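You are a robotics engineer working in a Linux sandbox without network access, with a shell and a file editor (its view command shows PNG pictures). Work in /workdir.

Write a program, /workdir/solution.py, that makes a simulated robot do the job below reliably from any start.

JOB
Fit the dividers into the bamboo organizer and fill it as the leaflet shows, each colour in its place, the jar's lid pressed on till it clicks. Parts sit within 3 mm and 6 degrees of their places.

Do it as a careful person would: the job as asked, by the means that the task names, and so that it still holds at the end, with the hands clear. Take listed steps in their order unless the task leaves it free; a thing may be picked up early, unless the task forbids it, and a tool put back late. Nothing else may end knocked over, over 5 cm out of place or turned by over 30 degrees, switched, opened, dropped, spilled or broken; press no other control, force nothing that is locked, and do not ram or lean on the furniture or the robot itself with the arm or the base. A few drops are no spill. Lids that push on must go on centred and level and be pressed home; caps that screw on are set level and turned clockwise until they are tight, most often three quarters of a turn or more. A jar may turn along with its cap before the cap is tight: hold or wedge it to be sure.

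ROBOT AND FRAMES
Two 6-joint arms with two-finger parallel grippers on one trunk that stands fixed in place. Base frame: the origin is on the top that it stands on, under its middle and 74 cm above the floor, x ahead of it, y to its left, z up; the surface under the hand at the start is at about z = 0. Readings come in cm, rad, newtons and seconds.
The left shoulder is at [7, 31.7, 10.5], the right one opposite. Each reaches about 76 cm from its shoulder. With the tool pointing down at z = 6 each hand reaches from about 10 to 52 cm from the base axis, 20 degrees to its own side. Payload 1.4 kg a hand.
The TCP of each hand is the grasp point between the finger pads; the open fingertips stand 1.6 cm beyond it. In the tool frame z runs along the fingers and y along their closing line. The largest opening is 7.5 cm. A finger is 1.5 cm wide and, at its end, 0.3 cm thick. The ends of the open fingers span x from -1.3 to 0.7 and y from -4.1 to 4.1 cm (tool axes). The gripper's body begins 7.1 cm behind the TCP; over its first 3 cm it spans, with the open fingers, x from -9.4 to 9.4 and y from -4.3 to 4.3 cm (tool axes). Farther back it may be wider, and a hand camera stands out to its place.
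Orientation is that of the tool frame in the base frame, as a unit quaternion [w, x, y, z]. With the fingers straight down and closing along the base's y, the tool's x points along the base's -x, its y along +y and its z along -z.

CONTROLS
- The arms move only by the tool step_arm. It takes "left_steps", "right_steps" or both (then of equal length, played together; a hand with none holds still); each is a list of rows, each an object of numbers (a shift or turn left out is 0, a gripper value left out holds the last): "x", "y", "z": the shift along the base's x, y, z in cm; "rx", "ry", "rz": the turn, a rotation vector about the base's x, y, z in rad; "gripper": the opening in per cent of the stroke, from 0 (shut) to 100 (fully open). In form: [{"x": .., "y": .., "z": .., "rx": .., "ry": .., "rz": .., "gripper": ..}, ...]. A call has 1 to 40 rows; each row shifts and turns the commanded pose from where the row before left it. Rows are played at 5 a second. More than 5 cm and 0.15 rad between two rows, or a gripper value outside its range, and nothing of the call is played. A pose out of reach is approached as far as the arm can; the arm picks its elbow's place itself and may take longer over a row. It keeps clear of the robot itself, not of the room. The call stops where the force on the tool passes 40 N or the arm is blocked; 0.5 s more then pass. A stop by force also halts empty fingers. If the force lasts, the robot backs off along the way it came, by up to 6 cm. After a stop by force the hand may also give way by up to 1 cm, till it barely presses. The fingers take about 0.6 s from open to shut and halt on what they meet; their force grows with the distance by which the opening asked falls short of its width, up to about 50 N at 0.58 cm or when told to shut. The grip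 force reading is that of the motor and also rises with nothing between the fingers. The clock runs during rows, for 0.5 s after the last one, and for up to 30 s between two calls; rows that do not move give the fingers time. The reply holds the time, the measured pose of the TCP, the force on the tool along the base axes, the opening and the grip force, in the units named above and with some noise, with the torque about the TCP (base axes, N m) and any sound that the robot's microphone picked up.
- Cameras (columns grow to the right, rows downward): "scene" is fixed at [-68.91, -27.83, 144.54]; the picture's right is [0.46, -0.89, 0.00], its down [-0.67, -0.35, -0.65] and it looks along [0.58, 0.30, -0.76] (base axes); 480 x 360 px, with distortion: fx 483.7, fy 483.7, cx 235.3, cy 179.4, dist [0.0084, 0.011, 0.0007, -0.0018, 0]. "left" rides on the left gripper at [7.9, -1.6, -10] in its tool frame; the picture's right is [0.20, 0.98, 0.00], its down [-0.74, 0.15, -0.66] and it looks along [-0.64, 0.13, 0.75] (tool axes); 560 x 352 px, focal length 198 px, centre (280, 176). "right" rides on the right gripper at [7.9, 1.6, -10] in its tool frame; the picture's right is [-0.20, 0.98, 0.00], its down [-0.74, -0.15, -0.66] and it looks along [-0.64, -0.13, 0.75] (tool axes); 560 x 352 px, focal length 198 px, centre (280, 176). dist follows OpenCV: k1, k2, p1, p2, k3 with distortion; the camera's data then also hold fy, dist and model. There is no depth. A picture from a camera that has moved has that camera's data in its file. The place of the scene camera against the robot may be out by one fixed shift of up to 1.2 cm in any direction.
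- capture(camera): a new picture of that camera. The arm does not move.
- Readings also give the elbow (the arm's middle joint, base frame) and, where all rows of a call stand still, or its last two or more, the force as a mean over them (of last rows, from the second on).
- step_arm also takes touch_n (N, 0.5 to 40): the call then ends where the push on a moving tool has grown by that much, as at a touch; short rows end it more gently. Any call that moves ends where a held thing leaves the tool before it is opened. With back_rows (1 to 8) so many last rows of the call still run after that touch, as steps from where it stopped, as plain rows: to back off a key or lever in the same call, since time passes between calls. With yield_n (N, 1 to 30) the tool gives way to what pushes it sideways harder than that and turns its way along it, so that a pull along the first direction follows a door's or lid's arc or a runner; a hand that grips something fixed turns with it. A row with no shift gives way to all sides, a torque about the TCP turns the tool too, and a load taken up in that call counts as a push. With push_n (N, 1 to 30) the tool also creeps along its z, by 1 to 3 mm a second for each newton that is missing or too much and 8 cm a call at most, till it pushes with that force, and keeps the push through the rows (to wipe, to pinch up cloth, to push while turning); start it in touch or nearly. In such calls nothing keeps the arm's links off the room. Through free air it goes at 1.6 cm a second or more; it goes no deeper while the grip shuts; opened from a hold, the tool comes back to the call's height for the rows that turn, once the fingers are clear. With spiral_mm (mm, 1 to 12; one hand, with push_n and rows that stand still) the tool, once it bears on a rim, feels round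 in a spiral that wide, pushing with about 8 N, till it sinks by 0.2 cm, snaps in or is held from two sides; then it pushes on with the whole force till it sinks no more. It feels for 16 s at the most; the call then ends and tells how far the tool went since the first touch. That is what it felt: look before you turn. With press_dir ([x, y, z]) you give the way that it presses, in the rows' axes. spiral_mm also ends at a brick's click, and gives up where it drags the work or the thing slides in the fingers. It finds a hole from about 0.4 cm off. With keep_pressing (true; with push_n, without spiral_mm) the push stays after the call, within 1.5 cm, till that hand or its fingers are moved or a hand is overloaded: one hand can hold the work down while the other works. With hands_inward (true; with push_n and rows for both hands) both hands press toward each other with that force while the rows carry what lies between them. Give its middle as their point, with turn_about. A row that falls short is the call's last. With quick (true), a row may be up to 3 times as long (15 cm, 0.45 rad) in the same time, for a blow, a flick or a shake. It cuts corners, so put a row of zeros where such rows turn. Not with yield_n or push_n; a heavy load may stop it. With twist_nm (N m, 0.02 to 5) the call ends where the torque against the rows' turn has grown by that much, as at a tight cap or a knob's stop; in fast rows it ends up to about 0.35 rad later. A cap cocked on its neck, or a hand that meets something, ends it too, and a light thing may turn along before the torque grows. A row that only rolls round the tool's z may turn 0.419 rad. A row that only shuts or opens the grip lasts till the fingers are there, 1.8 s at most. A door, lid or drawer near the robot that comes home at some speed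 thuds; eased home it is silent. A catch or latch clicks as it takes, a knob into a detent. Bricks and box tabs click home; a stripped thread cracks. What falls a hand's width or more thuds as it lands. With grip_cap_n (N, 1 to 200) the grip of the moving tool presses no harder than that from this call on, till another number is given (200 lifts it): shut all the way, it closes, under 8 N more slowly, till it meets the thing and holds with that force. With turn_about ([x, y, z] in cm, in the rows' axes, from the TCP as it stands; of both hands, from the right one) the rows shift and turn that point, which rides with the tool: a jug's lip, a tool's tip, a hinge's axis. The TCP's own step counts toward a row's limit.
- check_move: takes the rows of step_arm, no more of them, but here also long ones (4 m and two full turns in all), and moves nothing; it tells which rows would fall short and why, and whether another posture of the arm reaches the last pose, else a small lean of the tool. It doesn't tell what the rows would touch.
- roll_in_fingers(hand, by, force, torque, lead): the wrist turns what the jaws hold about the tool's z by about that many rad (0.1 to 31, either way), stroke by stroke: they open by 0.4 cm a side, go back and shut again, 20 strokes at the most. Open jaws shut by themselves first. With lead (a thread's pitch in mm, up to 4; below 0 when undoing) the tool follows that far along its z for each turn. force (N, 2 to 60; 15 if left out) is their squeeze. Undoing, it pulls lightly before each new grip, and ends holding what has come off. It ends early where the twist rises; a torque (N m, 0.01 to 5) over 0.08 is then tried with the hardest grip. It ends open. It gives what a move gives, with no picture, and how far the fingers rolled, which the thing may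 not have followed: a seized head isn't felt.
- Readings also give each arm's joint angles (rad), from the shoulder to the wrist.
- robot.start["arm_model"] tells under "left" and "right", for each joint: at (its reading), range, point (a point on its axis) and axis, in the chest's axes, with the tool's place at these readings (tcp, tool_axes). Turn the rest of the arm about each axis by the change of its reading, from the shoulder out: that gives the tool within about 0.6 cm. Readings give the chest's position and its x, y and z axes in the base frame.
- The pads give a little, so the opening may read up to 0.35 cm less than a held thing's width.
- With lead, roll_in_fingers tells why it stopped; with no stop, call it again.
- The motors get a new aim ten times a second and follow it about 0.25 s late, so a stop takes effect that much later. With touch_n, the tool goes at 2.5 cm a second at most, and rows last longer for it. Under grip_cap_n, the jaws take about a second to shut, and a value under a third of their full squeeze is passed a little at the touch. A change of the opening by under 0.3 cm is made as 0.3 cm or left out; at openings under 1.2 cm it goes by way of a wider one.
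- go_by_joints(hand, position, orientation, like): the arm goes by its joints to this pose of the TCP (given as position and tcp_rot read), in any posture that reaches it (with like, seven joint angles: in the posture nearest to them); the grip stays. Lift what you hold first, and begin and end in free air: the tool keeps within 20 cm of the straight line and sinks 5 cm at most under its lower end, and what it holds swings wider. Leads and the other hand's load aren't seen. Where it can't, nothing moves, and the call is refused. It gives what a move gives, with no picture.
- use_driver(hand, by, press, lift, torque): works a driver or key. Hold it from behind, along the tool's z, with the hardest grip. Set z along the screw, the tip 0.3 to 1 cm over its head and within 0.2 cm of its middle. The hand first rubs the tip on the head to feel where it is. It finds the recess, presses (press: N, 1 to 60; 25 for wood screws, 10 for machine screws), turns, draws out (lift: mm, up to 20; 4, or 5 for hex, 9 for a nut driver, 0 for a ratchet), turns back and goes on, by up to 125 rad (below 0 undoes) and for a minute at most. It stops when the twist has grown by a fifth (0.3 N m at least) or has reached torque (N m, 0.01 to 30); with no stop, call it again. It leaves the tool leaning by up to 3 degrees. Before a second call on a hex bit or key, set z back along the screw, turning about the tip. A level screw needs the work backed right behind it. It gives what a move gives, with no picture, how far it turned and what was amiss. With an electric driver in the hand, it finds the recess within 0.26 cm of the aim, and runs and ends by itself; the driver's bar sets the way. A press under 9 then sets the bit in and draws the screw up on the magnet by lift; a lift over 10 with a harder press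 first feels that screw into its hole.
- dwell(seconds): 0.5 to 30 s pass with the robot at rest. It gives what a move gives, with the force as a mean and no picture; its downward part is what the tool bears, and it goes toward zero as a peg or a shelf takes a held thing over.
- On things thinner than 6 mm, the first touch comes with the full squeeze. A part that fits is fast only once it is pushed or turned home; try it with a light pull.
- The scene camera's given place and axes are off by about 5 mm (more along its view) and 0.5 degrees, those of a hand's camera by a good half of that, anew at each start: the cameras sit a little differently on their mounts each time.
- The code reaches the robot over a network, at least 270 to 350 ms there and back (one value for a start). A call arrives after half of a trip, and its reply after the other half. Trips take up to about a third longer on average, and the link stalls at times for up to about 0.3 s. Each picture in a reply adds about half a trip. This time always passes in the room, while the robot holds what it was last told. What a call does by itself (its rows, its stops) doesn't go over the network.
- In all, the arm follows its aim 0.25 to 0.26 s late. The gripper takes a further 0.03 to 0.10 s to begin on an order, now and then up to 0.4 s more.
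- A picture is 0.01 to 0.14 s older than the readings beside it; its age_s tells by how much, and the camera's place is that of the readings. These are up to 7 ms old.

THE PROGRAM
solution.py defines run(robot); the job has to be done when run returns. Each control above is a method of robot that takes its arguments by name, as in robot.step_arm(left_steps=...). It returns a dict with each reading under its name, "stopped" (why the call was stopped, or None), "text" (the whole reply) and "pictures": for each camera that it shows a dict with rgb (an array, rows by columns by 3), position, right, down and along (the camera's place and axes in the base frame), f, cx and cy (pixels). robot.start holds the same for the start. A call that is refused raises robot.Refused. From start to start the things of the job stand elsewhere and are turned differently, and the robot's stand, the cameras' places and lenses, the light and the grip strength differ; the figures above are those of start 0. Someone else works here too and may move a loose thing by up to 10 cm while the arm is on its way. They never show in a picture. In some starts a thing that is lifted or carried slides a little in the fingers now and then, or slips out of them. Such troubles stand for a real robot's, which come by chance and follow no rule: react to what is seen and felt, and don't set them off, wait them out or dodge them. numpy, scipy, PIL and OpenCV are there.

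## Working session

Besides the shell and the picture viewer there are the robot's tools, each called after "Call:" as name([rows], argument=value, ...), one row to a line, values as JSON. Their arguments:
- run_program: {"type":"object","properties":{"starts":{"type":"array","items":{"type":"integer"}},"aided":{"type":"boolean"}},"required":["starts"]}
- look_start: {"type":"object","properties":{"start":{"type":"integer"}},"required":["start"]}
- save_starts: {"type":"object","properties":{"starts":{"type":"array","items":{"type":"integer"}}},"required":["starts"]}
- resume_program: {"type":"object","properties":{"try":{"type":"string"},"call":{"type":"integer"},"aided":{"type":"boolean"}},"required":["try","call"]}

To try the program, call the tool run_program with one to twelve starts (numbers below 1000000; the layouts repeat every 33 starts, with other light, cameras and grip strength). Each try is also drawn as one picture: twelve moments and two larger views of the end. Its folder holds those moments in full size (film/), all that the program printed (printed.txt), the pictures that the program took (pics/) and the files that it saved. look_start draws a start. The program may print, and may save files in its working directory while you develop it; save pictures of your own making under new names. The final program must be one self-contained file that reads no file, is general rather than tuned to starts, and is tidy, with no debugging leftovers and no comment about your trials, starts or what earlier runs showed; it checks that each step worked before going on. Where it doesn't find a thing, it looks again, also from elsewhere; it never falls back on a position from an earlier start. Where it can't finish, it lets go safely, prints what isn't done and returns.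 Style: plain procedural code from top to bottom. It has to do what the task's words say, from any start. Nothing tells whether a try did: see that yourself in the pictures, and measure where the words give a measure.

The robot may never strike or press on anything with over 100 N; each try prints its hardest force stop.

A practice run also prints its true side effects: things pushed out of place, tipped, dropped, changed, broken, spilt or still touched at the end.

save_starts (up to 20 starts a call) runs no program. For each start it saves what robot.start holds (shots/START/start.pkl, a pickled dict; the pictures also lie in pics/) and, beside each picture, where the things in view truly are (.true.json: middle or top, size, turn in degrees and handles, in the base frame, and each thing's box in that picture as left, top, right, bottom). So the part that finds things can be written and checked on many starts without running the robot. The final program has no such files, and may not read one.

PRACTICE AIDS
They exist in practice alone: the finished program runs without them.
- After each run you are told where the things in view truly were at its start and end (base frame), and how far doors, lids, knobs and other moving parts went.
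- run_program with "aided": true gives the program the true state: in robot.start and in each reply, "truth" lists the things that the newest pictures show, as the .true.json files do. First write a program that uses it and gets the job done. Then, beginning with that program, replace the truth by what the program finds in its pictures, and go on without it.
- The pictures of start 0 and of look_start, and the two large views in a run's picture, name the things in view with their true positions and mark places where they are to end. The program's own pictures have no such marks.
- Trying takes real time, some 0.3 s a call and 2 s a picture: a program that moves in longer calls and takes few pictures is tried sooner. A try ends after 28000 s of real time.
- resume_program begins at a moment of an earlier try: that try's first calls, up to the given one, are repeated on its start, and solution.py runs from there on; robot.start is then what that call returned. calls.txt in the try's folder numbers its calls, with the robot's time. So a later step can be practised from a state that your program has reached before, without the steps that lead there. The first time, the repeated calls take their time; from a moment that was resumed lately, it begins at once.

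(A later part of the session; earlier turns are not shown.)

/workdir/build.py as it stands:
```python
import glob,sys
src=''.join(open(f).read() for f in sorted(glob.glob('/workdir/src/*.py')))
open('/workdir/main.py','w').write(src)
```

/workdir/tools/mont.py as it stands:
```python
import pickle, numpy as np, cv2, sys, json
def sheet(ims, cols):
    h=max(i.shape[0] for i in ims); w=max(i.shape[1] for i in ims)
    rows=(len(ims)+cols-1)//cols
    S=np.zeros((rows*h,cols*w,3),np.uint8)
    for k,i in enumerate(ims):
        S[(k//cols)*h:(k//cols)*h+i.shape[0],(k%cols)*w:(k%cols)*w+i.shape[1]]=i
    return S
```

```bash
cd /workdir && cat src/c_filter.py src/d_vision.py
```

```text
# ---------------------------------------------------------------- estimates

EXACT = np.zeros(6)
HAND_SPREAD = np.repeat([0.13, 0.3 * DEG], 3)
JOINT_ERROR_SPREAD = np.array([0.7, 0.9, 1.0, 4.0, 1.5, 2.0]) * DEG


def start_estimates(start):
    """Set up the joints' errors and a frame for each part of the arm and each shape."""
    names = ['base', 'hand', 'camera', *SHAPES]
    S.frames = {name: SimpleNamespace(parent=None, local=np.eye(4), at=slice(6 * k + 6, 6 * k + 12))
                for k, name in enumerate(names)}
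    S.joint_error = np.zeros(6)
    S.covariance = np.diag(np.r_[JOINT_ERROR_SPREAD ** 2, np.zeros(6 * len(names))])
    S.known, S.lost = [], set()
    S.mount = inverse(read_pose(start)) @ camera_pose(start['pictures']['left'])
    set_frame('base', None, np.eye(4), [2.0] * 3 + [0.8 * DEG] * 3)
    set_frame('hand', 'arm', np.eye(4), HAND_SPREAD)
    set_frame('camera', 'hand', S.mount, [0.25] * 3 + [0.35 * DEG] * 3)
    for finger in FINGERS:
        set_frame(finger, 'hand', np.eye(4), EXACT)
    set_frame('arm base', None, pose(*ARM_BASE), EXACT)
    set_frame('right hand', None, pose(*start['right_position']), EXACT)
    for divider, y in SLOTS.items():
        set_frame(divider, 'rack', pose(0, y, SLOT_FLOOR), [0.1, 0.04, 0.01, 0.01, 0.001, 0.003])
    # In the middle of the work space the fingertips are read right to some millimetres.
    S.reading = tool_pose(40, 24, 8, 0, 0)
    note_reading(S.reading)
    hold_to('hand', None, S.reading, [0.6] * 3 + [1.0] * 3)
    note_reply(start)


def read_pose(reply):
    T = pose(*reply['left_position'])
    T[:3, :3] = Rotation.from_quat(np.roll(reply['left_tcp_rot'], -1)).as_matrix()
    return T


def camera_pose(picture):
    T = pose(*picture['position'])
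    axes = np.array([picture['right'], picture['down'], picture['along']]).T
    T[:3, :3] = Rotation.from_matrix(axes).as_matrix()
    return T


def note_reply(reply):
    S.reply = reply
    S.opening = reply['left_opening']
    for finger, side in zip(FINGERS, (-1, 1)):
        S.frames[finger].local = pose(y=side * S.opening / 2)
    note_reading(read_pose(reply))


def note_reading(reading):
    """Take in a new pose reading. The farther the hand went, the less its error is known."""
    kept = np.exp(-apart(S.reading, reading) / 30)
    hand = S.frames['hand']
    hand.local = from_twist(kept * to_twist(hand.local))
    S.covariance[hand.at] *= kept
    S.covariance[:, hand.at] *= kept
    loosen('hand', np.sqrt(1 - kept ** 2) * HAND_SPREAD)
    S.reading, S.joints = reading, joints_for(reading)
    work_out_arm()


def work_out_arm():
    S.arm = links_of(S.joints + S.joint_error)[-1]
    S.screws = joint_screws(S.joints + S.joint_error)


def place_of(name):
    """The estimated pose of a frame in the base frame."""
    if name is None:
        return np.eye(4)
    if name == 'arm':
        return S.frames['base'].local @ S.arm
    return place_of(S.frames[name].parent) @ S.frames[name].local


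def relative(name, other):
    return inverse(place_of(other)) @ place_of(name)


def sensitivity(name, other=None):
    """How the pose of a frame against another, in its own axes, depends on the state."""
    rows = np.zeros((6, len(S.covariance)))
    for link, sign in ((name, 1), (other, -1)):
        while link is not None:
            if link == 'arm':
                rows[:, :6] += sign * adjoint(place_of('base')) @ S.screws
                link = 'base'
            rows[:, S.frames[link].at] += sign * adjoint(place_of(link))
            link = S.frames[link].parent
    return adjoint(inverse(place_of(name))) @ rows


def uncertainty(name, other=None):
    rows = sensitivity(name, other)
    return rows @ S.covariance @ rows.T


def set_frame(name, parent, local, spread):
    """Start a frame anew at this pose, independent of all that was known of it."""
    frame = S.frames[name]
    frame.parent, frame.local = parent, np.array(local)
    S.covariance[frame.at] = 0
    S.covariance[:, frame.at] = 0
    loosen(name, spread)


def loosen(name, spread, axes=np.eye(4)):
    """Allow for a frame having moved by this much, along axes that are given in it."""
    at, change = S.frames[name].at, adjoint(axes) * spread
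    S.covariance[at, at] += change @ change.T


def loosen_on_table(name, shift, turn):
    """Allow for a thing having slid and turned on its support."""
    upright = inverse(place_of(name))
    upright[:3, 3] = 0
    loosen(name, [shift, shift, 0.005, 5e-4, 5e-4, turn], upright)


def attach(name, parent):
    """From now on the frame rides with this parent."""
    frame = S.frames[name]
    change = np.eye(len(S.covariance))
    change[frame.at] = sensitivity(name, parent)
    frame.local, frame.parent = relative(name, parent), parent
    S.covariance = change @ S.covariance @ change.T


def update(name, other, information, twist):
    """Take in that a frame lies off by this twist against another."""
    rows = sensitivity(name, other)
    spread = S.covariance @ rows.T
    gain = spread @ np.linalg.solve(np.eye(6) + information @ rows @ spread, information)
    S.covariance = S.covariance - gain @ spread.T
    S.covariance = (S.covariance + S.covariance.T) / 2
    change = gain @ twist
    S.joint_error = S.joint_error + change[:6]
    work_out_arm()
    for frame in S.frames.values():
        frame.local = frame.local @ from_twist(change[frame.at])


def hold_to(name, other, target, spread):
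    """Take in that a frame lies at this pose against another, within the spread."""
    update(name, other, np.diag(1 / np.square(spread)), to_twist(inverse(relative(name, other)) @ target))


def riding_with(name):
    """A known thing and all that rides with it."""
    return [name] + [rider for other in S.known if S.frames[other].parent == name
                     for rider in riding_with(other)]


# ---------------------------------------------------------------- pictures


EDGE_WEIGHT = 0.2
GRIPPER_BODY = np.array([(x, y, z) for x, z in ((1.4, -6.2), (3, -10)) for y in (-5.2, 5.2)])


def project(view, points):
    """Pixels of points given in the camera's frame."""
    return view.focal * points[..., :2] / np.maximum(points[..., 2:], 0.5) + view.centre


def rays_through(view, pixels):
    rays = np.concatenate([(pixels - view.centre) / view.focal, np.ones_like(pixels[..., :1])], -1)
    return rays @ place_of('camera')[:3, :3].T


def sample(image, pixels):
    """The image at these pixels, interpolated. Outside of it the values are 0."""
    flat = pixels.reshape(-1, pixels.shape[-2], 2).astype(np.float32)
    return cv2.remap(image, flat, None, cv2.INTER_LINEAR).reshape(pixels.shape[:-1] + image.shape[2:])


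def colour_features(rgb):
    """Redness, blueness and brightness against the colour of the table."""
    light = np.log((rgb + 6) / (S.table_colour + 6))
    red, green, blue = np.moveaxis(light, -1, 0)
    return np.stack([red - green, blue - green, light.max(-1)], -1).astype(np.float32)


def colour_likelihoods(features):
    """For each colour, how well each pixel agrees with it."""
    likely = []
    for mean, spread in np.float32(list(COLOURS.values())):
        distance = np.square((features - mean) / spread) @ np.ones(3, np.float32)
        likely.append(1 / (spread.prod() * np.square(np.square(1 + distance / 6))))
    return np.array(likely)


def make_view(picture):
    rgb = picture['rgb'].astype(np.float32)
    features = colour_features(cv2.GaussianBlur(rgb, (0, 0), 0.6))
    view = SimpleNamespace(rgb=rgb, features=features, likely=colour_likelihoods(features), shares={},
                           focal=picture['f'],
                           centre=np.array([picture['cx'], picture['cy']]) - 0.5,
                           reading=camera_pose(picture) @ inverse(S.mount))
    tone = np.sqrt(cv2.GaussianBlur(rgb, (0, 0), 0.7) / S.table_colour.astype(np.float32))
    view.slopes = [cv2.Scharr(tone, -1, *order) / 32 for order in ((1, 0), (0, 1))]
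    return view


def clear_of_hand(view, fingers):
    """The part of the picture that neither the gripper's body nor these fingers hide."""
    clear = np.zeros(view.rgb.shape[:2], np.float32)
    clear[2:-2, 2:-2] = 1
    outlines = [carry(relative('hand', 'camera'), GRIPPER_BODY)]
    for finger in fingers:
        outlines += np.split(carry(relative(finger, 'camera'), SHAPES[finger].corners), 2)
    for outline in outlines:
        hull = cv2.convexHull(project(view, outline).round().astype(np.int32))
        cv2.fillConvexPoly(clear, hull, 0)
        cv2.polylines(clear, [hull], True, 0, 5)
    return clear


def cast(rays, names):
    """What the camera's rays meet first: its depth, its colour and its face's normal."""
    origin = place_of('camera')[:3, 3]
    depth = np.where(rays[:, 2] < -0.01, -origin[2] / np.minimum(rays[:, 2], -0.01), 1e4) + 0.01
    colour = np.zeros(len(rays), int)
    normal = np.tile([0.0, 0.0, 1.0], (len(rays), 1))
    for name in names:
        model, T = SHAPES[name], place_of(name)
        start, along = (origin - T[:3, 3]) @ T[:3, :3], rays @ T[:3, :3] + 1e-12
        ends = (model.middle + np.array([[-1], [1]]) * model.half - start)[:, None] / along
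        near = np.flatnonzero(ends.min(0).max(-1) <= ends.max(0).min(-1))
        if not len(near):
            continue
        slope = np.einsum('nk,pfk->npf', along[near], model.planes[..., :3], optimize=True) + 1e-14
        reach = -(model.planes[..., :3] @ start + model.planes[..., 3]) / slope
        entries = np.where(slope < 0, reach, -np.inf)
        entry = entries.max(-1)
        entry[(entry > np.where(slope > 0, reach, np.inf).min(-1)) | (entry < 0)] = np.inf
        part = entry.argmin(1)
        first = np.flatnonzero(entry.min(1) < depth[near])
        hit, part = near[first], part[first]
        depth[hit], colour[hit] = entry[first, part], model.colours[part]
        normal[hit] = model.planes[part, entries[first, part].argmax(-1), :3] @ T[:3, :3].T
    return depth, colour, normal


def visible_edges(view, names, spacing=3.0):
    """Points on the edges of these things that should show, in the first thing's frame.

    Each comes with its pixel, the picture's normal that points out of the thing, the
    colours on its two sides and the way its pixel moves with the first thing's twist.
    """
    to_camera = relative(names[0], 'camera')
    points, tangents = [], []
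    for name in names:
        edges, eye = SHAPES[name].edges, relative('camera', name)[:3, 3]
        facing = (edges[:, 2:] * (eye - edges[:, :1])).sum(-1) > 0
        sharp = (edges[:, 2] * edges[:, 3]).sum(-1) < 0.85
        edges = edges[(facing[:, 0] != facing[:, 1]) | (facing[:, 0] & sharp)]
        span, sight = edges[:, 1] - edges[:, 0], edges[:, :2].mean(1) - eye
        length = view.focal * norm(np.cross(span, unit(sight))) / np.maximum(norm(sight), 6)
        ends = np.cumsum(length / spacing)
        marks = np.arange(0.5, ends[-1]) if len(ends) else np.zeros(0)
        k = np.searchsorted(ends, marks)
        share = 1 - (ends[k] - marks) * spacing / length[k]
        T = relative(name, names[0])
        points.append(carry(T, edges[k, 0] + share[:, None] * span[k]))
        tangents.append(unit(span[k]) @ T[:3, :3].T)
    points, tangents = np.vstack(points), np.vstack(tangents)
    seen = carry(to_camera, points)
    pixels = project(view, seen)
    keep = (seen[:, 2] > 2) & (sample(view.clear, np.vstack([pixels, [0, 0]]))[:-1] > 0.99)
    points, tangents, seen, pixels = points[keep], tangents[keep], seen[keep], pixels[keep]

    along = unit(project(view, seen + 0.01 * tangents @ to_camera[:3, :3].T) - pixels)
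    normals = along[:, ::-1] * [1, -1]
    sides = np.vstack([pixels - 0.02 * normals, pixels + 0.02 * normals])
    depth, colour, face = (np.array(np.split(found, 2))
                           for found in cast(rays_through(view, sides), {*S.known, *names}))
    miss = np.abs(depth - seen[:, 2])
    flip = np.where(miss.max(0) < 0.08, colour[1] > colour[0], miss[1] < miss[0])
    normals[flip] *= -1
    colour[:, flip] = colour[::-1, flip]
    crease = ((face[0] * face[1]).sum(-1) < 0.85) | (miss.max(0) > 0.3)
    shows = (miss.min(0) < 0.08) & (depth.min(0) > seen[:, 2] - 0.08) & (
        (colour[0] != colour[1]) | crease & (colour[0] != COLOUR_NAMES.index('black')))

    slope = np.zeros((len(points), 2, 3))
    slope[:, 0, 0] = slope[:, 1, 1] = 1
    slope[:, :, 2] = -seen[:, :2] / seen[:, 2:]
    slope = view.focal / seen[:, 2, None, None] * slope @ to_camera[:3, :3]
    motion = np.concatenate([slope, np.cross(points[:, None], slope)], -1)
    return SimpleNamespace(points=points[shows], pixels=pixels[shows], normals=normals[shows],
                           inner=colour[0, shows], outer=colour[1, shows], motion=motion[shows])


def edges_after(view, names, twist):
    """The visible edges if these things were moved together by the first one's twist."""
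    move = place_of(names[0]) @ from_twist(twist) @ inverse(place_of(names[0]))
    before = {name: S.frames[name].local for name in names if S.frames[name].parent not in names}
    for name, local in before.items():
        S.frames[name].local = local @ inverse(place_of(name)) @ move @ place_of(name)
    edges = visible_edges(view, names)
    for name, local in before.items():
        S.frames[name].local = local
    return edges


def colour_share(view, inner, outer):
    """How likely each pixel is to show one colour rather than the other or the background."""
    if (inner, outer) not in view.shares:
        rivals = {outer, 2} if inner == 1 else {outer, 0, 1, 2} - {inner}
        total = view.likely[inner] + sum(view.likely[rival] for rival in rivals) + 0.3
        view.shares[inner, outer] = view.likely[inner] / total
    return view.shares[inner, outer]


def colour_step(view, edges, pixels, reach):
    """How clearly each edge's own colour ends at these pixels, from -1 to 1."""
    step = np.zeros(pixels.shape[:-1], np.float32)
    for inner, outer in set(zip(edges.inner, edges.outer)):
        own = (edges.inner == inner) & (edges.outer == outer)
        share, offset = colour_share(view, inner, outer), reach * edges.normals[own]
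        step[:, own] = sample(share, pixels[:, own] - offset) - sample(share, pixels[:, own] + offset)
    return step


def search_outline(view, edges, prior):
    """The twist, among those that the prior allows, that best fits the colours' outline."""
    outline = np.flatnonzero(edges.inner != edges.outer)
    outline = outline[::1 + len(outline) // 200]
    edges = SimpleNamespace(**{key: value[outline] for key, value in vars(edges).items()})
    metric = np.einsum('nik,nil->kl', edges.motion, edges.motion) / len(outline)
    random = np.random.default_rng(0)
    best = np.zeros((1, 6))
    for size in (40, 10, 6, 3):
        spread = np.linalg.cholesky(inverse(inverse(2 * prior) + metric / size ** 2))
        draws = np.vstack([best, np.resize(best, (600, 6)) + random.normal(size=(600, 6)) @ spread.T])
        pixels = edges.pixels + np.einsum('nik,mk->mni', edges.motion, draws, optimize=True)
        clear = sample(view.clear, pixels)
        step = sum(colour_step(view, edges, pixels, reach) for reach in (2, 4, 7)) / 3
        score = (step * clear + 0.15 * (1 - clear)).mean(1)
        best = draws[np.argsort(0.004 * (draws @ inverse(prior) * draws).sum(1) - score)[:6]]
    return best[0]


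def edge_peaks(view, edges, reach):
    """The clearest steps in the picture along each edge's normal: where, and how clear."""
    steps = np.arange(-reach - 0.5, reach + 0.6, 0.5)
    pixels = edges.pixels + steps[:, None, None] * edges.normals
    along = edges.normals[:, ::-1] * [1, -1]
    slope = sum(sample(view.slopes[k], pixels + side * along) * edges.normals[:, k, None]
                for k in (0, 1) for side in (-1, 0, 1)) / 3
    strength = norm(slope) * (sample(view.clear, pixels) > 0.99)
    fitting = np.where(edges.inner == edges.outer, 0.6,
                       0.3 + np.clip(colour_step(view, edges, pixels, 2), -0.25, 0.7))
    before, at, after = strength[:-2], strength[1:-1], strength[2:]
    clearness = fitting[1:-1] * at ** 2 / (at ** 2 + 0.025 ** 2) * ((at >= before) & (at > after))
    offsets = steps[1:-1, None] + 0.25 * (after - before) / np.maximum(2 * at - before - after, 1e-9)
    order = np.argsort(-clearness, 0)[:4]
    return np.take_along_axis(offsets, order, 0), np.take_along_axis(clearness, order, 0)


def pull_to_peaks(rows, offsets, clearness, prior, twists, scales):
    """Let each twist settle on the peaks. Gives the best one with its normal equations."""
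    for scale in scales:
        left = offsets - (twists @ rows.T)[:, None]
        near = clearness * np.exp(-0.5 * np.minimum(np.square(left / scale), 50))
        total = near.sum(1) + 0.08
        information = np.einsum('mn,nk,nl->mkl', EDGE_WEIGHT * near.sum(1) / total / scale ** 2,
                                rows, rows, optimize=True)
        pull = EDGE_WEIGHT * (near * offsets).sum(1) / total / scale ** 2 @ rows
        score = EDGE_WEIGHT * np.log(total).sum(1) - 0.5 * (twists @ inverse(prior) * twists).sum(1)
        twists = np.linalg.solve(information + inverse(prior), pull[..., None])[..., 0]
    k = score.argmax()
    return twists[k], information[k], pull[k], near[k].max(0)


def fit(view, names):
    """Fit these things, as one rigid body, to the picture. The estimates stay as they are.

    Gives the twist of the first thing, its information matrix, the share of the outline
    that was found and the outline's length in pixels, or None if too little of it shows.
    """
    prior = uncertainty(names[0], 'camera') + 1e-10 * np.eye(6)
    twist, random = np.zeros(6), np.random.default_rng(0)
    edges = visible_edges(view, names)
    if len(edges.points) < 10:
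        return None
    doubt = np.sqrt(np.einsum('nik,kl,nil->n', edges.motion, prior, edges.motion).mean())
    if doubt > 4 and (edges.inner != edges.outer).sum() >= 8:
        twist = search_outline(view, edges, prior)
    for reach, starts in [(12, 60)] * int(doubt > 2) + [(6, 30), (2.5, 1)]:
        if twist.any():
            edges = edges_after(view, names, twist)
        if len(edges.points) < 10:
            return None
        offsets, clearness = edge_peaks(view, edges, reach)
        rows = np.einsum('ni,nik->nk', edges.normals, edges.motion)
        spread = inverse(inverse(2 * prior) + rows.T @ rows / len(rows) / (reach / 5) ** 2)
        twists = twist + random.normal(size=(starts, 6)) @ np.linalg.cholesky(spread).T
        twists[0] = twist
        scales = np.geomspace(max(reach / 4, 1), 0.7, 7)
        twist, information, pull, found = pull_to_peaks(rows, offsets + rows @ twist, clearness,
                                                        prior, twists, scales)
    outline = edges.inner != edges.outer
    return SimpleNamespace(twist=np.linalg.solve(information + 1e-4 * inverse(prior), pull),
                           information=information, length=3 * outline.sum(),
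                           share=(found[outline] > 0.1).sum() / max(outline.sum(), 1),
                           creases=(found[~outline] > 0.1).sum() / max((~outline).sum(), 1))
```

```bash
cd /workdir && cat src/e_seeing.py
```

```text
# ---------------------------------------------------------------- finding and following things

LOOSE_THINGS = ['organizer', 'rack', 'stand', 'jar', 'lid', *POLISHES, *LIPSTICKS]
WOOD = {COLOUR_NAMES.index(colour) for colour in ('bamboo', 'pale', 'brown')}


def colour_of_table(pictures):
    """The commonest colour near the arm's base, where the pictures show mostly table."""
    pixels = np.vstack([picture['rgb'][:130:4, ::4].reshape(-1, 3) for picture in pictures]) + 6.0
    colour = np.median(pixels, 0)
    for tolerance in (0.3, 0.15, 0.08, 0.05):
        red, green, blue = np.log(pixels / colour).T
        alike = (np.maximum(abs(red - green), abs(blue - green)) < tolerance) & (abs(green) < 0.5)
        colour = np.median(pixels[alike], 0)
    return colour - 6


def corners_of(names):
    """The corners of these things, in the first one's frame."""
    return np.vstack([carry(relative(name, names[0]), SHAPES[name].corners) for name in names])


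def paint_outline(canvas, pixels, value):
    cv2.fillConvexPoly(canvas, cv2.convexHull(np.int32(pixels.clip(-3e3, 3e3) * 16)), value, shift=4)


def unexplained(view, names):
    """The part of the picture that neither the hand nor these things cover."""
    free = np.uint8(view.clear)
    for name in names:
        paint_outline(free, project(view, carry(relative(name, 'camera'), SHAPES[name].corners)), 0)
    return cv2.erode(free, np.ones((3, 3)))


def blobs_of(view, names, explained):
    """The largest patches with the colours of these things that no other thing explains."""
    colours = {colour for name in names for colour in SHAPES[name].colours} - {COLOUR_NAMES.index('black')}
    colours |= WOOD if colours & WOOD else set()
    free = unexplained(view, [other for other in explained if colours & set(SHAPES[other].colours)
                              or other == 'leaflet' and colours & WOOD])
    mask = free * (view.likely[list(colours)].sum(0) > 0.5 * view.likely.sum(0) + 0.3)
    mask = cv2.morphologyEx(cv2.morphologyEx(mask, cv2.MORPH_OPEN, np.ones((3, 3))),
                            cv2.MORPH_CLOSE, np.ones((3, 3)))
    _, labels, stats, _ = cv2.connectedComponentsWithStats(mask)
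    largest = [k + 1 for k in np.argsort(-stats[1:, cv2.CC_STAT_AREA])[:4]
               if stats[k + 1, cv2.CC_STAT_AREA] > 50]
    return [cv2.findNonZero(np.uint8(labels == k))[:, 0].astype(float) for k in largest], free


def best_draw(score, seeds, spread, stages):
    """Search at random for the values with the highest score, in ever narrower stages."""
    random = np.random.default_rng(0)
    for width, count in stages:
        steps = random.normal(size=(count, len(spread))) * spread * width
        draws = np.vstack([seeds, np.resize(seeds, steps.shape) + steps])
        scores = score(draws)
        seeds = draws[np.argsort(-scores)[:count // 25]]
    return seeds[0], scores.max()


def match_blob(view, blob, free, corners, rest):
    """The pose on the table whose outline best covers the blob, and how well it does."""
    scale = min(1.0, 50 / np.ptp(blob, axis=0).max())
    free = cv2.resize(free, None, fx=scale, fy=scale, interpolation=cv2.INTER_NEAREST)
    patch = np.zeros_like(free)
    paint_outline(patch, blob * scale, 1)
    patch &= free
    corners = carry(rest, corners)
    corners = corners[ConvexHull(corners).vertices]
    eye, ray = place_of('camera')[:3, 3], rays_through(view, blob.mean(0))
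    middle = eye + ray * (corners[:, 2].mean() - eye[2]) / min(ray[2], -0.05)
    size = norm(corners[:, :2]).max()
    doubt = np.sqrt(uncertainty('camera')[3:, 3:].trace()) * norm(middle - eye) / 2

    def overlap(pixels):
        canvas = np.zeros_like(free)
        paint_outline(canvas, pixels * scale, 1)
        return cv2.countNonZero(canvas & patch) / cv2.countNonZero(canvas & free | patch)

    def score(draws):
        outlines = project(view, carry(inverse(place_of('camera')) @ pose(*draws.T), corners))
        return np.array([overlap(pixels) for pixels in outlines]) - 0.01 * np.square(draws[:, 2] / doubt)

    best, match = best_draw(score, [[*middle[:2], 0, 0]], [size + 1, size + 1, doubt, 3],
                            [(0.4, 400), (0.2, 200), (0.08, 150), (0.03, 80)])
    return pose(*best * [1, 1, 0, 1]) @ rest, match


def match_tops(view, name):
    """Poses on the table where the picture, redrawn from above, shows this white thing's top."""
    model, cell = SHAPES[name], 0.25
    top = 2 * model.half[2]
    grid = np.dstack(np.meshgrid(np.arange(-15, 70, cell), np.arange(-35, 65, cell), top))
    pixels = project(view, carry(inverse(place_of('camera')), grid))
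    whiteness = view.features[..., 2] - 2 * abs(view.features[..., :2]).sum(-1)
    plan = sample(whiteness.clip(-0.8, 0.8) * view.clear, pixels)
    plan += np.random.default_rng(0).normal(0, 0.1, plan.shape).astype(np.float32)
    size = int(model.half.max() / cell) + 5
    patch = np.dstack(np.meshgrid(*[np.arange(-size, size + 1) * cell] * 2, top - 0.05))
    matches = []
    for yaw in np.arange(0, 180, 7.5 if name == 'stand' else 180) * DEG:
        points = carry(pose(yaw=-yaw), patch)
        heights = np.einsum('yxk,pfk->yxpf', points, model.planes[..., :3]) + model.planes[..., 3]
        gap = heights.max(-1).min(-1)
        template = np.where(gap < 0, 1, np.where(gap < 0.9, -1, 0))
        match = cv2.matchTemplate(plan, np.float32(template), cv2.TM_CCOEFF_NORMED)
        for _ in range(3):
            _, score, _, (column, row) = cv2.minMaxLoc(match)
            matches.append((pose(*grid[row + size, column + size, :2], 0, yaw), score))
            cv2.circle(match, (column, row), size, 0, -1)
    return [match for match in matches if match[1] > 0.3]


def find_leaflet(views):
    """Find the leaflet by where the pictures, taken together, show its cream paper."""
    across, up = combinations(np.linspace(-20, 20, 9), [0.03, 0.1, 0.25, 0.45, 0.7])
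    beside, along = combinations([-22, 22], np.linspace(0.03, 0.7, 6))
    points = np.vstack([np.c_[14 * up, across, 26.5 * up], np.c_[14 * along, beside, 26.5 * along],
                        [(-1, y, 0) for y in np.linspace(-20, 20, 13)]])
    signs = np.where(np.arange(len(points)) < len(up), 1, -1)
    cameras, votes = [], []
    for view in views:
        note_reading(view.reading)
        cameras.append(inverse(place_of('camera')))
        redness, _, brightness = cv2.split(cv2.blur(view.features, (5, 5)))
        paper = np.minimum((redness - 0.015) / 0.03, brightness / 0.15).clip(-0.5, 1)
        votes.append(paper * unexplained(view, S.known))

    def score(draws):
        poses = pose(*draws[:, :2].T, 0, draws[:, 2])
        facing = ((poses[:, :2, 3] - ARM_BASE) * poses[:, :2, 0]).sum(-1) > 5
        return facing * sum(sample(vote, project(view, carry(camera @ poses, points))) @ signs
                            for view, camera, vote in zip(views, cameras, votes))

    best, match = best_draw(score, [[55, 10, 0]], [25, 25, 1.5],
                            [(1, 8000), (0.15, 3000), (0.06, 1000), (0.02, 500)])
    if match > 25:
        set_frame('leaflet', None, pose(*best[:2], 0, best[2]), EXACT)
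        S.known.append('leaflet')


def find(view, name):
    """Look for a thing, with what rides on it, anywhere on the table. Tells if it is found."""
    names = riding_with(name) if name in S.known or name != 'rack' else ['rack', *DIVIDERS]
    others = [other for other in S.known if other not in names]
    missed = name in S.lost or name not in S.known
    if name in ('stand', 'lid'):
        matches = match_tops(view, name) if missed else []
    else:
        blobs, free = blobs_of(view, names, others if missed else S.known)
        corners = corners_of(names)[48 if name in LIPSTICKS else 0:]
        matches = [match_blob(view, blob, free, corners, np.eye(4)) for blob in blobs]
        matches = [match for match in matches if match[1] > 0.65]
    core = SHAPES[name].middle + SHAPES[name].half * np.vstack([np.eye(3), -np.eye(3)]) * 0.6
    matches = [(place, score) for place, score in matches if norm(place[:2, 3] - ARM_BASE) < 90 and
               clearance(place[None], np.c_[core, np.zeros(6)], others + ROBOT_PARTS, 0)[0] > 0]
    frame = S.frames[name]
    before = frame.parent, frame.local, S.covariance.copy()
    places = [place for place, _ in sorted(matches, key=lambda match: -match[1])[:3]]
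    if name == 'rack':
        places += [place @ pose(yaw=np.pi) for place in places]
    fits = []
    for place in places:
        set_frame(name, None, place, EXACT)
        loosen_on_table(name, 0.8, 0.1)
        result = fit(view, names)
        TRACE(name, 0, result, place)
        if agrees(result, 0.75) and (name not in ('stand', 'rack') or result.creases > 0.6):
            fits.append((result, place))
    if not fits:
        frame.parent, frame.local, S.covariance = before
        return False
    result, place = max(fits, key=lambda pair: pair[0].share + pair[0].creases)
    set_frame(name, None, place, EXACT)
    loosen_on_table(name, 20, 1)
    update(name, 'camera', 0.1 * result.information, result.twist)
    S.known += [other for other in names if other not in S.known]
    S.lost -= set(names)
    return True


def turn_organizer_right(views):
    """Tell the organizer's two ends apart by which way round its grooves fit the pictures."""
    frame, found = S.frames['organizer'], []
    for _ in range(2):
        found.append(0)
        for view in views:
            note_reading(view.reading)
            result = fit(view, ['organizer'])
            found[-1] += result.creases * result.length if result else 0
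        frame.local = frame.local @ pose(yaw=np.pi)
    TRACE('flip', found, None, None)
    if found[1] > found[0]:
        set_frame('organizer', None, frame.local @ pose(yaw=np.pi), [0.2, 0.2, 0.005, 5e-4, 5e-4, 0.01])


def TRACE(*a):
    pass


def agrees(result, share=0.6):
    return result is not None and result.length >= 40 and result.share > share


def follow(view, name):
    """Update a thing from the picture. If its place is seen to be empty, it counts as lost."""
    names, before = riding_with(name), S.covariance.copy()
    result = fit(view, names)
    if result is None or result.length < 40:
        return
    if not agrees(result, 0.75):
        if S.frames[name].parent == 'hand':
            loosen(name, [0.6, 0.05, 0.6, 0.01, 0.15, 0.01], relative('hand', name))
        else:
            loosen_on_table(name, 0.7, 0.08)
        wider = fit(view, names)
        if agrees(wider, max(result.share + 0.12, 0.65)):
            result = wider
        else:
            S.covariance = before
    if agrees(result):
        update(name, 'camera', result.information, result.twist)
        view.seen.add(name)
        S.lost -= set(names)
    elif result.share < 0.4 and result.length > 70:
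        S.lost.add(name)


def observe(view, closely=(), sought=LOOSE_THINGS):
    """Take in a picture: the camera's pose, the things that show, and those that moved."""
    note_reading(view.reading)
    view.clear, view.seen = clear_of_hand(view, FINGERS), set()
    resting = [name for name in S.known if name not in {*S.lost, *riding_with('hand'), 'leaflet'}]
    for slack in (0, 5) if resting else ():
        loosen('hand', slack * HAND_SPREAD)
        result = fit(view, resting)
        if agrees(result, 0.7):
            update(resting[0], 'camera', 0.1 * result.information, result.twist)
        if result is None or result.length < 150 or result.share > 0.7:
            break
    for name in S.known:
        if S.frames[name].parent in (None, 'hand') and name != 'leaflet' or name in closely:
            follow(view, name)
    for name in sought:
        if name not in view.seen and S.frames[name].parent is None and find(view, name):
            follow(view, name)


def fit_fingers(view):
    """Learn from the outline of the empty fingers how the camera sits on the hand."""
    view.clear = clear_of_hand(view, [])
    result = fit(view, FINGERS)
    if agrees(result, 0.7):
        update(FINGERS[0], 'camera', 0.3 * result.information, result.twist)
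    TRACE('fingers', 0, result, S.frames['camera'].local)
```

```bash
cd /workdir && cat src/f_ways.py src/g_moves.py && cat tools/lab.py tools/det.py
```

```text
# ---------------------------------------------------------------- clearance and free ways

FAR = 2.0
HAND_BALLS = np.array([(x, y, z, 2.4) for x in (-7, -1.6) for y in (-2.6, 2.6) for z in (-9.3, -13)] +
                      [(-4.3, 0, -10, 3), (4, -1, -11, 2), (8.7, -1.7, -11, 2.1),
                       (-4.4, 0, -17, 5), (-4.4, 0, -23, 5)])


def skin_of(name, frame):
    """Points on a thing and on what rides with it, as balls without radius in this frame."""
    points = np.vstack([carry(relative(part, frame), SHAPES[part].skin) for part in riding_with(name)])
    return np.c_[points, np.zeros(len(points))]


def hand_balls(opening):
    """Balls that cover the hand at this opening, in the tool's frame."""
    points = np.vstack([np.vstack([SHAPES[finger].corners, SHAPES[finger].skin]) + [0, side * opening / 2, 0]
                        for finger, side in zip(FINGERS, (-1, 1))])
    return np.vstack([HAND_BALLS, np.c_[points, np.zeros(len(points))]])


def obstacles(*leaving_out):
    left_out = [rider for name in leaving_out for rider in riding_with(name)]
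    return [name for name in S.known + ROBOT_PARTS if name not in left_out]


def clearance(tools, balls, names, caution=1.5):
    """The least gap between balls that ride with each pose and the table or these things."""
    points = carry(tools, balls[:, :3])
    radii = np.broadcast_to(balls[:, 3], points.shape[:-1])
    gaps = np.minimum(points[..., 2] - radii, FAR)
    low, high = (points - radii[..., None]).min(1), (points + radii[..., None]).max(1)
    for name in names:
        model, T = SHAPES[name], place_of(name)
        margin = caution if name == 'leaflet' else 0
        middle, half = carry(T, model.middle)[0], abs(T[:3, :3]) @ model.half + FAR + margin
        close = np.flatnonzero(((low < middle + half) & (high > middle - half)).all(-1))
        local = (points[close] - T[:3, 3]) @ T[:3, :3]
        outside = norm(np.maximum(abs(local - model.middle) - model.half, 0))
        rows, columns = np.nonzero(outside - radii[close] < FAR + margin)
        heights = local[rows, columns] @ model.planes[..., :3].transpose(0, 2, 1) + model.planes[:, None, :, 3]
        gap = np.maximum(heights.max(-1).min(0), np.where(outside > 0, outside, -np.inf)[rows, columns])
        at = close[rows], columns
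        gaps[at] = np.minimum(gaps[at], gap - radii[at] - margin)
    return gaps.min(1)


def joints_reaching(tools):
    """Joint readings that bring the true tool to these poses, and their room to the limits."""
    joints = joints_for(inverse(place_of('base')) @ tools @ inverse(S.frames['hand'].local))
    return joints - S.joint_error, np.minimum(room_of(joints), room_of(joints - S.joint_error))


def true_tools(joints):
    return place_of('base') @ links_of(joints + S.joint_error)[-1] @ S.frames['hand'].local


def strain(tools):
    """A cost for poses near the limits of the arm. It is infinite beyond them."""
    room = joints_reaching(tools)[1]
    return np.where(room > 0.05, 6 * np.exp(-room.clip(0) / 0.08), np.inf)


def crowding(tools, costs, balls, names):
    """The costs with a share added for small gaps. Each cost has its poses in the last axis."""
    costs, usable = costs.copy(), np.isfinite(costs)
    if usable.any():
        gaps = clearance(tools[usable].reshape(-1, 4, 4), balls, names).reshape(usable.sum(), -1).min(1)
        costs[usable] += np.where(gaps > 0.12, 6 * np.exp(-gaps.clip(0) / 0.3), np.inf)
    return costs


def shortest_way(states, weights, finish, free):
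    """The cheapest way over the states from the first one, each having a cost for ending there."""
    gaps = norm((states[:, None] - states) * weights)
    ahead = (gaps + finish).min(1)
    by_way_of = np.full(gaps.shape, np.inf)
    by_way_of[0, 0], ways = 0, {}
    for _ in range(2500):
        a, b = np.unravel_index((by_way_of + 1.2 * ahead).argmin(), gaps.shape)
        cost, by_way_of[a, b] = by_way_of[a, b], np.inf
        if not np.isfinite(cost + ahead[b]):
            break
        if a == b or free(np.linspace(states[a], states[b], int(gaps[a, b] / 1.2) + 2)):
            ways[b] = ways.get(a, []) + [states[b]]
            if finish[b] <= ahead[b]:
                return np.array(ways[b])
            by_way_of[b] = cost + gaps[b] + 2
            by_way_of[:, list(ways)] = np.inf
    return None


def way_to(goal):
    """Joint readings on a free way for the hand, and what it holds, to this pose."""
    target, room = joints_reaching(goal)
    if room < 0.01:
        raise Trouble('a pose is out of reach')
    ends = np.array([place_of('hand'), goal])
    balls, names = hand_balls(S.opening), obstacles(S.held)
    if S.held:
        balls = np.vstack([balls, skin_of(S.held, 'hand')])
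    end_gaps = clearance(ends, balls, names)
    upright = relative(S.held, 'hand')[:3, 2] if S.held else np.zeros(3)
    lowest = min(0.85, (ends[:, 2, :3] @ upright).min() - 0.05)

    def clear(tools):
        needed = np.min([gap - 0.1 + 0.3 * apart(end, tools) for end, gap in zip(ends, end_gaps)], 0)
        return (clearance(tools, balls, names) > np.minimum(needed, 1.5)) & (tools[:, 2, :3] @ upright > lowest)

    states = np.array([S.joints, target])
    if clear(true_tools(np.linspace(*states, int(apart(*ends) / 1.2) + 3))).all():
        return states
    random = np.random.default_rng(0)
    blend = random.uniform(-0.6, 1.6, (900, 1)).clip(0, 1)
    joints = S.joints + blend * (target - S.joints)
    up, out, aside, swing = random.uniform([0, -9, -0.12, -0.1], [11, 3, 0.12, 0.45], (900, 4)).T
    tools, radial = true_tools(joints), pose(yaw=-joints[:, 0])
    places = tools[:, :3, 3] + (radial @ pose(out, 30 * aside, up))[:, :3, 3]
    tools = radial @ pose(pitch=-swing) @ inverse(radial) @ tools
    tools[:, :3, 3] = places
    joints, room = joints_reaching(tools)
    joints, tools = joints[room > 0.08], tools[room > 0.08]
    states = np.vstack([states, joints[clear(tools)][:200]])
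    finish = np.where(np.arange(len(states)) == 1, 0, np.inf)
    way = shortest_way(states, [35, 30, 22, 20, 18, 12], finish, lambda line: clear(true_tools(line)).all())
    if way is None:
        raise Trouble('there is no free way')
    return way


# ---------------------------------------------------------------- moves

STROKE = 7.5


def play(aims, **options):
    """Lead the commanded pose through these readings."""
    rows = [dict(zip(('x', 'y', 'z', 'rx', 'ry', 'rz'), difference(a, b).tolist()))
            for a, b in zip([S.aim, *aims], aims)]
    S.aim = aims[-1]
    for first in range(0, len(rows), 40):
        send(rows[first:first + 40], **options)


def send(rows, **options):
    note_reply(S.robot.step_arm(left_steps=rows, **options))
    S.heard += S.reply['text']
    if S.reply['stopped'] or 'out of reach' in S.reply['text']:
        S.aim = S.reading
        raise Trouble(f"the arm stopped: {S.reply['stopped'] or 'out of reach'}")


def eased(count):
    """Shares of a way that starts and ends gently."""
    return (1 - np.cos(np.linspace(0, np.pi, int(count) + 2)[1:])) / 2


def reading_for(tool):
    joints, room = joints_reaching(tool)
    if np.min(room) < -0.02:
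        raise Trouble('a pose is out of reach')
    return links_of(joints)[-1]


def slide(goal, pace=1.0):
    """Move the tool straight to a pose, by about the pace in cm a row."""
    aim = reading_for(goal)
    step = difference(S.aim, aim)
    play([shifted(S.aim, share * step) for share in eased(apart(S.aim, aim) / pace)])


def travel(goal):
    """Move the tool to a pose, on a way that keeps clear of everything."""
    way = way_to(goal)
    way[0] = joints_for(S.aim)
    aims = []
    for a, b in zip(way, way[1:]):
        count = max(abs(b - a) @ [45, 35, 25, 20, 18, 8] / 3.5, abs(b - a).max() / 0.07)
        aims += [links_of(a + share * (b - a))[-1] for share in eased(count + 1)]
    play(aims)
    if norm(difference(S.reading, S.aim)[:3]) > 0.7 and norm(S.reply['left_contact_force']) > 12:
        raise Trouble('the hand is blocked')
    S.aim = shifted(S.aim, 0.3 * difference(S.aim, S.reading))


def settle(goal, tolerance, tries=5):
    """Correct the tool's pose by the readings until it is within the tolerance."""
    for _ in range(tries):
        aim = reading_for(goal)
        if apart(aim, S.reading) < tolerance:
            return
        step = difference(S.reading, aim)
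        play([shifted(S.aim, share * step) for share in eased(apart(aim, S.reading) / 0.8)])


def set_opening(opening):
    send([{'gripper': float(np.clip(100 * opening / STROKE, 0, 100))}], grip_cap_n=200)


def take_picture():
    return S.robot.capture(camera='left')['pictures']['left']


def look(*closely):
    """Take a picture and learn from it. Gives the names of the things that were confirmed."""
    if S.held:
        loosen(S.held, [0.03, 0.005, 0.03, 0.001, 0.01, 0.001], relative('hand', S.held))
    view = make_view(take_picture())
    observe(view, closely)
    return view.seen


def around(radius, azimuth, height, tilt):
    """A tool pose given around the arm's base."""
    x, y = ARM_BASE + radius * np.array([np.cos(azimuth), np.sin(azimuth)])
    return tool_pose(x, y, height, azimuth, tilt)
import sys,pickle,copy,time; sys.path.insert(0,'/workdir'); sys.path.insert(0,'/workdir/tools')
import main as M
from main import *
from mont import sheet
np.set_printoptions(precision=2,suppress=True,linewidth=170)
def truth_things(tr):
    """name -> pose from a truth list"""
    out={}; ds=[]
    for t in tr:
        n=t['name']; c=t['centre'] if 'centre' in t else None
        if c is None: continue
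        T=pose(c[0],c[1],t['foot_top_z'][0],t['yaw']*DEG)
        if 'divider' in n: ds.append((n,T)); continue
        n={'bamboo organizer':'organizer','lipstick stand':'stand','cotton swab jar':'jar','jar lid':'lid'}.get(n,n.replace('nail ',''))
        if n in SHAPES and n!='leaflet': out[n]=T
    if len(ds)==5:
        c=np.mean([T[:3,3] for n,T in ds],0); R=pose(c[0],c[1],0,yaw_of(ds[0][1])); out['rack']=R
        for n,T in ds:
            y=(inverse(R)@T)[1,3]; out[min(SLOTS,key=lambda k:abs(SLOTS[k]-y))]=T
    return out
def load7(n):
    L=pickle.load(open(f'/workdir/runs/007_start{n}/log.pkl','rb')); T={}
    for l in [L[0]['start']]+L[1:]:
        for k,v in truth_things(l['truth']).items(): T.setdefault(k,v)
    return L[0]['start'],L[1:-1],T
def overlay(view,names=None,k=2,crop=None,mask=True):
    im=cv2.resize(view.rgb[...,::-1].astype(np.uint8),None,fx=k,fy=k,interpolation=cv2.INTER_CUBIC)
    for n in names or S.known:
        e=visible_edges(view,[n])
        for p,a,b in zip(e.pixels,e.inner,e.outer):
            q=((p+0.5)*k-0.5); cv2.circle(im,(int(q[0]*16),int(q[1]*16)),12,(0,255,0) if a!=b else (255,255,0),-1,cv2.LINE_AA,4)
    if mask:
        c=cv2.resize(view.clear,None,fx=k,fy=k,interpolation=cv2.INTER_NEAREST); im[cv2.morphologyEx(c,cv2.MORPH_GRADIENT,np.ones((2,2)))>0]=(255,0,255)
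    if crop: im=im[crop[1]*k:crop[3]*k,crop[0]*k:crop[2]*k]
    return im
def table_colour0(L):
    px=np.vstack([l['pic']['rgb'][:130:4,::4].reshape(-1,3) for l in L]).astype(float)
    c=np.median(px,0)
    for tol in (0.3,0.15,0.08,0.05):
        f=np.log((px+6)/(c+6)); m=(np.abs(f[:,0]-f[:,1])<tol)&(np.abs(f[:,2]-f[:,1])<tol)&(np.abs(f[:,1])<0.5)
        c=np.median(px[m],0)
    return c
def setview(l):
    note_reply(l['r']); v=make_view(l['pic']); v.clear=clear_of_hand(v,FINGERS); note_reading(v.reading); return v
PAL=np.array([(90,90,90),(255,255,255),(0,0,0),(230,180,90),(250,240,190),(120,50,20),(255,0,0),(0,200,200),(255,255,0),(0,0,255),(255,130,200),(255,120,0),(150,0,200),(0,220,0)],float)[:,::-1]
def classes(v): return np.einsum('cyx,ck->yxk',v.likely/(v.likely.sum(0)+0.5),PAL).astype(np.uint8)
def debug_fit(v,names):
    ims=[]; orig=M.edge_peaks
    def eo(view,e,reach):
        o,c=orig(view,e,reach); im=view.rgb[...,::-1].astype(np.uint8).copy()
        for p,n,a,b in zip(e.pixels,e.normals,o[0],c[0]):
            if b>0.02: cv2.line(im,tuple((p*16).astype(int)),tuple(((p+n*a)*16).astype(int)),(0,int(255*min(1,2*b)),int(255*(1-min(1,2*b)))),1,cv2.LINE_AA,4)
            cv2.circle(im,tuple(p.round().astype(int)),0,(255,0,0),-1)
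        cv2.putText(im,str(reach),(5,20),0,0.6,(0,0,255),2); ims.append(im[:260]); return o,c
    M.edge_peaks=eo; r=fit(v,names); M.edge_peaks=orig
    cv2.imwrite('/workdir/v/a.png',sheet([classes(v)[:260]]+ims,3)); return r
LEAF={0:(55.8,7.7,-35),1:(56.7,5.4,-31),2:(48.6,-13.9,-104),3:(54.7,-13.3,-93),4:(57.4,-11.3,-98),5:(55,-20,-84),6:(57.4,6.9,-52),7:(46.5,3.1,-53),8:(57.8,-15.4,-81),9:(61.6,18.8,-61),10:(61.6,-6.5,-95),11:(59.1,19.6,-42),12:(46.8,12.6,-40),13:(46.2,3.9,-41),14:(44.7,-10.2,-97),15:(44.9,4.8,-50),16:(54.2,-12.6,-103),17:(63,18.8,-52),18:(62.1,18.3,-40),19:(52.2,-15.1,-80),20:(51.4,9.2,-43),21:(60.1,23.5,-44),22:(45,-19,-69),23:(56.5,7.9,-59),24:(58.2,9.8,-27),25:(60.5,9.8,-63),26:(52.6,12.1,-33),27:(56.8,9,-55),28:(48.9,10.6,-45),29:(58.2,19.1,-34),30:(53.6,10.9,-49),31:(50.7,5.9,-53),32:(58.7,12.5,-49)}
def layout(n):
    import glob,json
    tr=[]
    for f in sorted(glob.glob(f'/workdir/shots/{n}/pics/*.true.json'),key=lambda f:'scene' not in f):
        j=json.load(open(f)); j=j if isinstance(j,list) else j.get('things',j)
        for t in j:
            if not any(t['name']==u['name'] and t.get('centre')==u.get('centre') for u in tr): tr.append(t)
    T=truth_things(tr); x,y,a=LEAF[n]; T['leaflet']=pose(x,y,0,a*DEG)
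    return pickle.load(open(f'/workdir/shots/{n}/start.pkl','rb')),T
def topview(T,k=3.4,extra=(),label=''):
    im=np.full((int(105*k),int(110*k),3),70,np.uint8); P=lambda p:np.stack([(65-p[...,1])*k,(92-p[...,0])*k],-1)
    for r in (45,55,65): cv2.circle(im,tuple(P(ARM_BASE).astype(int)),int(r*k),(100,100,100),1)
    cv2.circle(im,tuple(P(ARM_BASE).astype(int)),int(5*k),(0,0,0),-1); cv2.circle(im,tuple(P(np.zeros(2)).astype(int)),int(6*k),(0,0,0),-1)
    for n,X in T.items():
        m=SHAPES[n]; cv2.fillConvexPoly(im,cv2.convexHull(P(carry(X,m.corners)).astype(np.int32)),tuple(PAL[m.colours[-1]]) if n!='leaflet' else (160,160,160))
    for n in ('organizer','rack'):
        if n in T: q=P(carry(T[n],np.array([[0,0,0],[-9.,0,0]]))).astype(int); cv2.arrowedLine(im,tuple(q[0]),tuple(q[1]),(0,0,255),1,tipLength=.3)
    for pts,c in extra: cv2.polylines(im,[P(np.array(pts)).astype(np.int32)],True,c,1)
    cv2.putText(im,label,(4,18),0,.6,(255,255,255),2); return im
from lab import *
def report(T,tag=''):
    msg=''
    for n in LOOSE_THINGS+['leaflet']:
        if n not in T: continue
        if n not in S.known: msg+=f' {n[:8]}:MISSING'; continue
        d=difference(T[n],place_of(n)); y=wrap(d[5])/DEG
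        if n=='stand': y=(y+90)%180-90
        if n not in('organizer','rack','stand','leaflet'): y=0
        if norm(d[:3])>(1.5 if n!='leaflet' else 0) or abs(y)>2: msg+=f' {n[:8]}:{d[:2].round(1)},{y:.0f}'
    print(tag,msg,S.lost or '')
def load10(st):
    start,L=pickle.load(open(f'/workdir/runs/010_start{st}/log.pkl','rb')); T=layout(st%33)[1]
    for l in L:
        for k,v in truth_things(l['truth']).items(): T.setdefault(k,v)
    return start,L,T
import os
def tr(n,sc,r,P):
    if n=='flip': print('flip',np.array(sc),end='')
    elif n in os.environ.get('TR',''): print('   ',n,'%.2f'%sc,r and '%.2f %.2f %d'%(r.share,r.creases,r.length),P[:2,3],'%.0f'%(yaw_of(P)/DEG))
M.TRACE=tr
if __name__=='__main__':
  for st in map(int,sys.argv[1:]):
    start,L,T=load10(st); start_estimates(start); S.held=None
    L=[L[k] for k in (5,6,1,0,2,4,3,7,8)]
    S.table_colour=colour_of_table([l['pic'] for l in L]); ims=[]; msg=''
    note_reply(L[0]['r']); V=[make_view(l['pic']) for l in L]
    for v in V[:3]: fit_fingers(v)
    for v in V[:5]: observe(v,sought=['organizer'])
    t0=time.time(); find_leaflet(V[:7]); turn_organizer_right(V[:4]); msg+='%.1fs'%(time.time()-t0)
    for k,v in enumerate(V):
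        n0=len(S.known); observe(v); msg+=f' {k}:'+','.join(n[:3] for n in S.known[n0:] if 'div' not in n); ims.append(overlay(v,k=1) if len(sys.argv)>2 or k%3 or 1 else classes(v))
    print(msg); report(T,st); cv2.imwrite('/workdir/v/a.png',sheet(ims,3)); cv2.imwrite('/workdir/v/b.png',sheet([classes(v) for v in V],3))
```

```bash
cd /workdir; ls runs; ls shots | tr '\n' ' '; ls start0/pics
```

```text
002_start1
004_start0
005_start0
006_start0
007_start1
007_start13
007_start19
007_start21
007_start35
007_start4
008_start35
009_start0
009_start1
009_start4
010_start10
010_start12
010_start14
010_start17
010_start22
010_start23
010_start29
010_start3
010_start32
010_start7
0 1 10 11 12 13 14 15 16 17 18 19 2 20 21 22 23 24 25 26 27 28 29 3 30 31 32 4 5 6 7 8 9 000_left.json
000_left.png
000_right.json
000_right.png
000_scene.json
000_scene.png
```

View /workdir/start0/pics/000_scene.png

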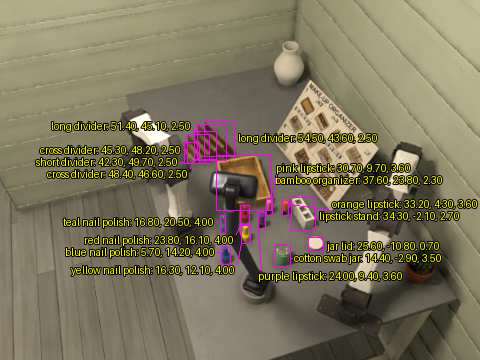

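```bash
cd /workdir && export OMP_NUM_THREADS=1 OPENBLAS_NUM_THREADS=1 && python3 build.py && cd tools && time python3 det.py 3 7 10 12 14 17 22 23 29 32 2>&1 | cut -c1-260
```

```text
Traceback (most recent call last):
  File "/workdir/tools/det.py", line 30, in <module>
    t0=time.time(); find_leaflet(V[:7]); turn_organizer_right(V[:4]); msg+='%.1fs'%(time.time()-t0)
                    ~~~~~~~~~~~~^^^^^^^
  File "/workdir/main.py", line 849, in find_leaflet
    votes.append(paper * unexplained(view, S.known))
                         ~~~~~~~~~~~^^^^^^^^^^^^^^^
  File "/workdir/main.py", line 751, in unexplained
    free = np.uint8(view.clear)
                    ^^^^^^^^^^
AttributeError: 'types.SimpleNamespace' object has no attribute 'clear'
real	0m1.454s
user	0m1.308s
sys	0m0.149s
```

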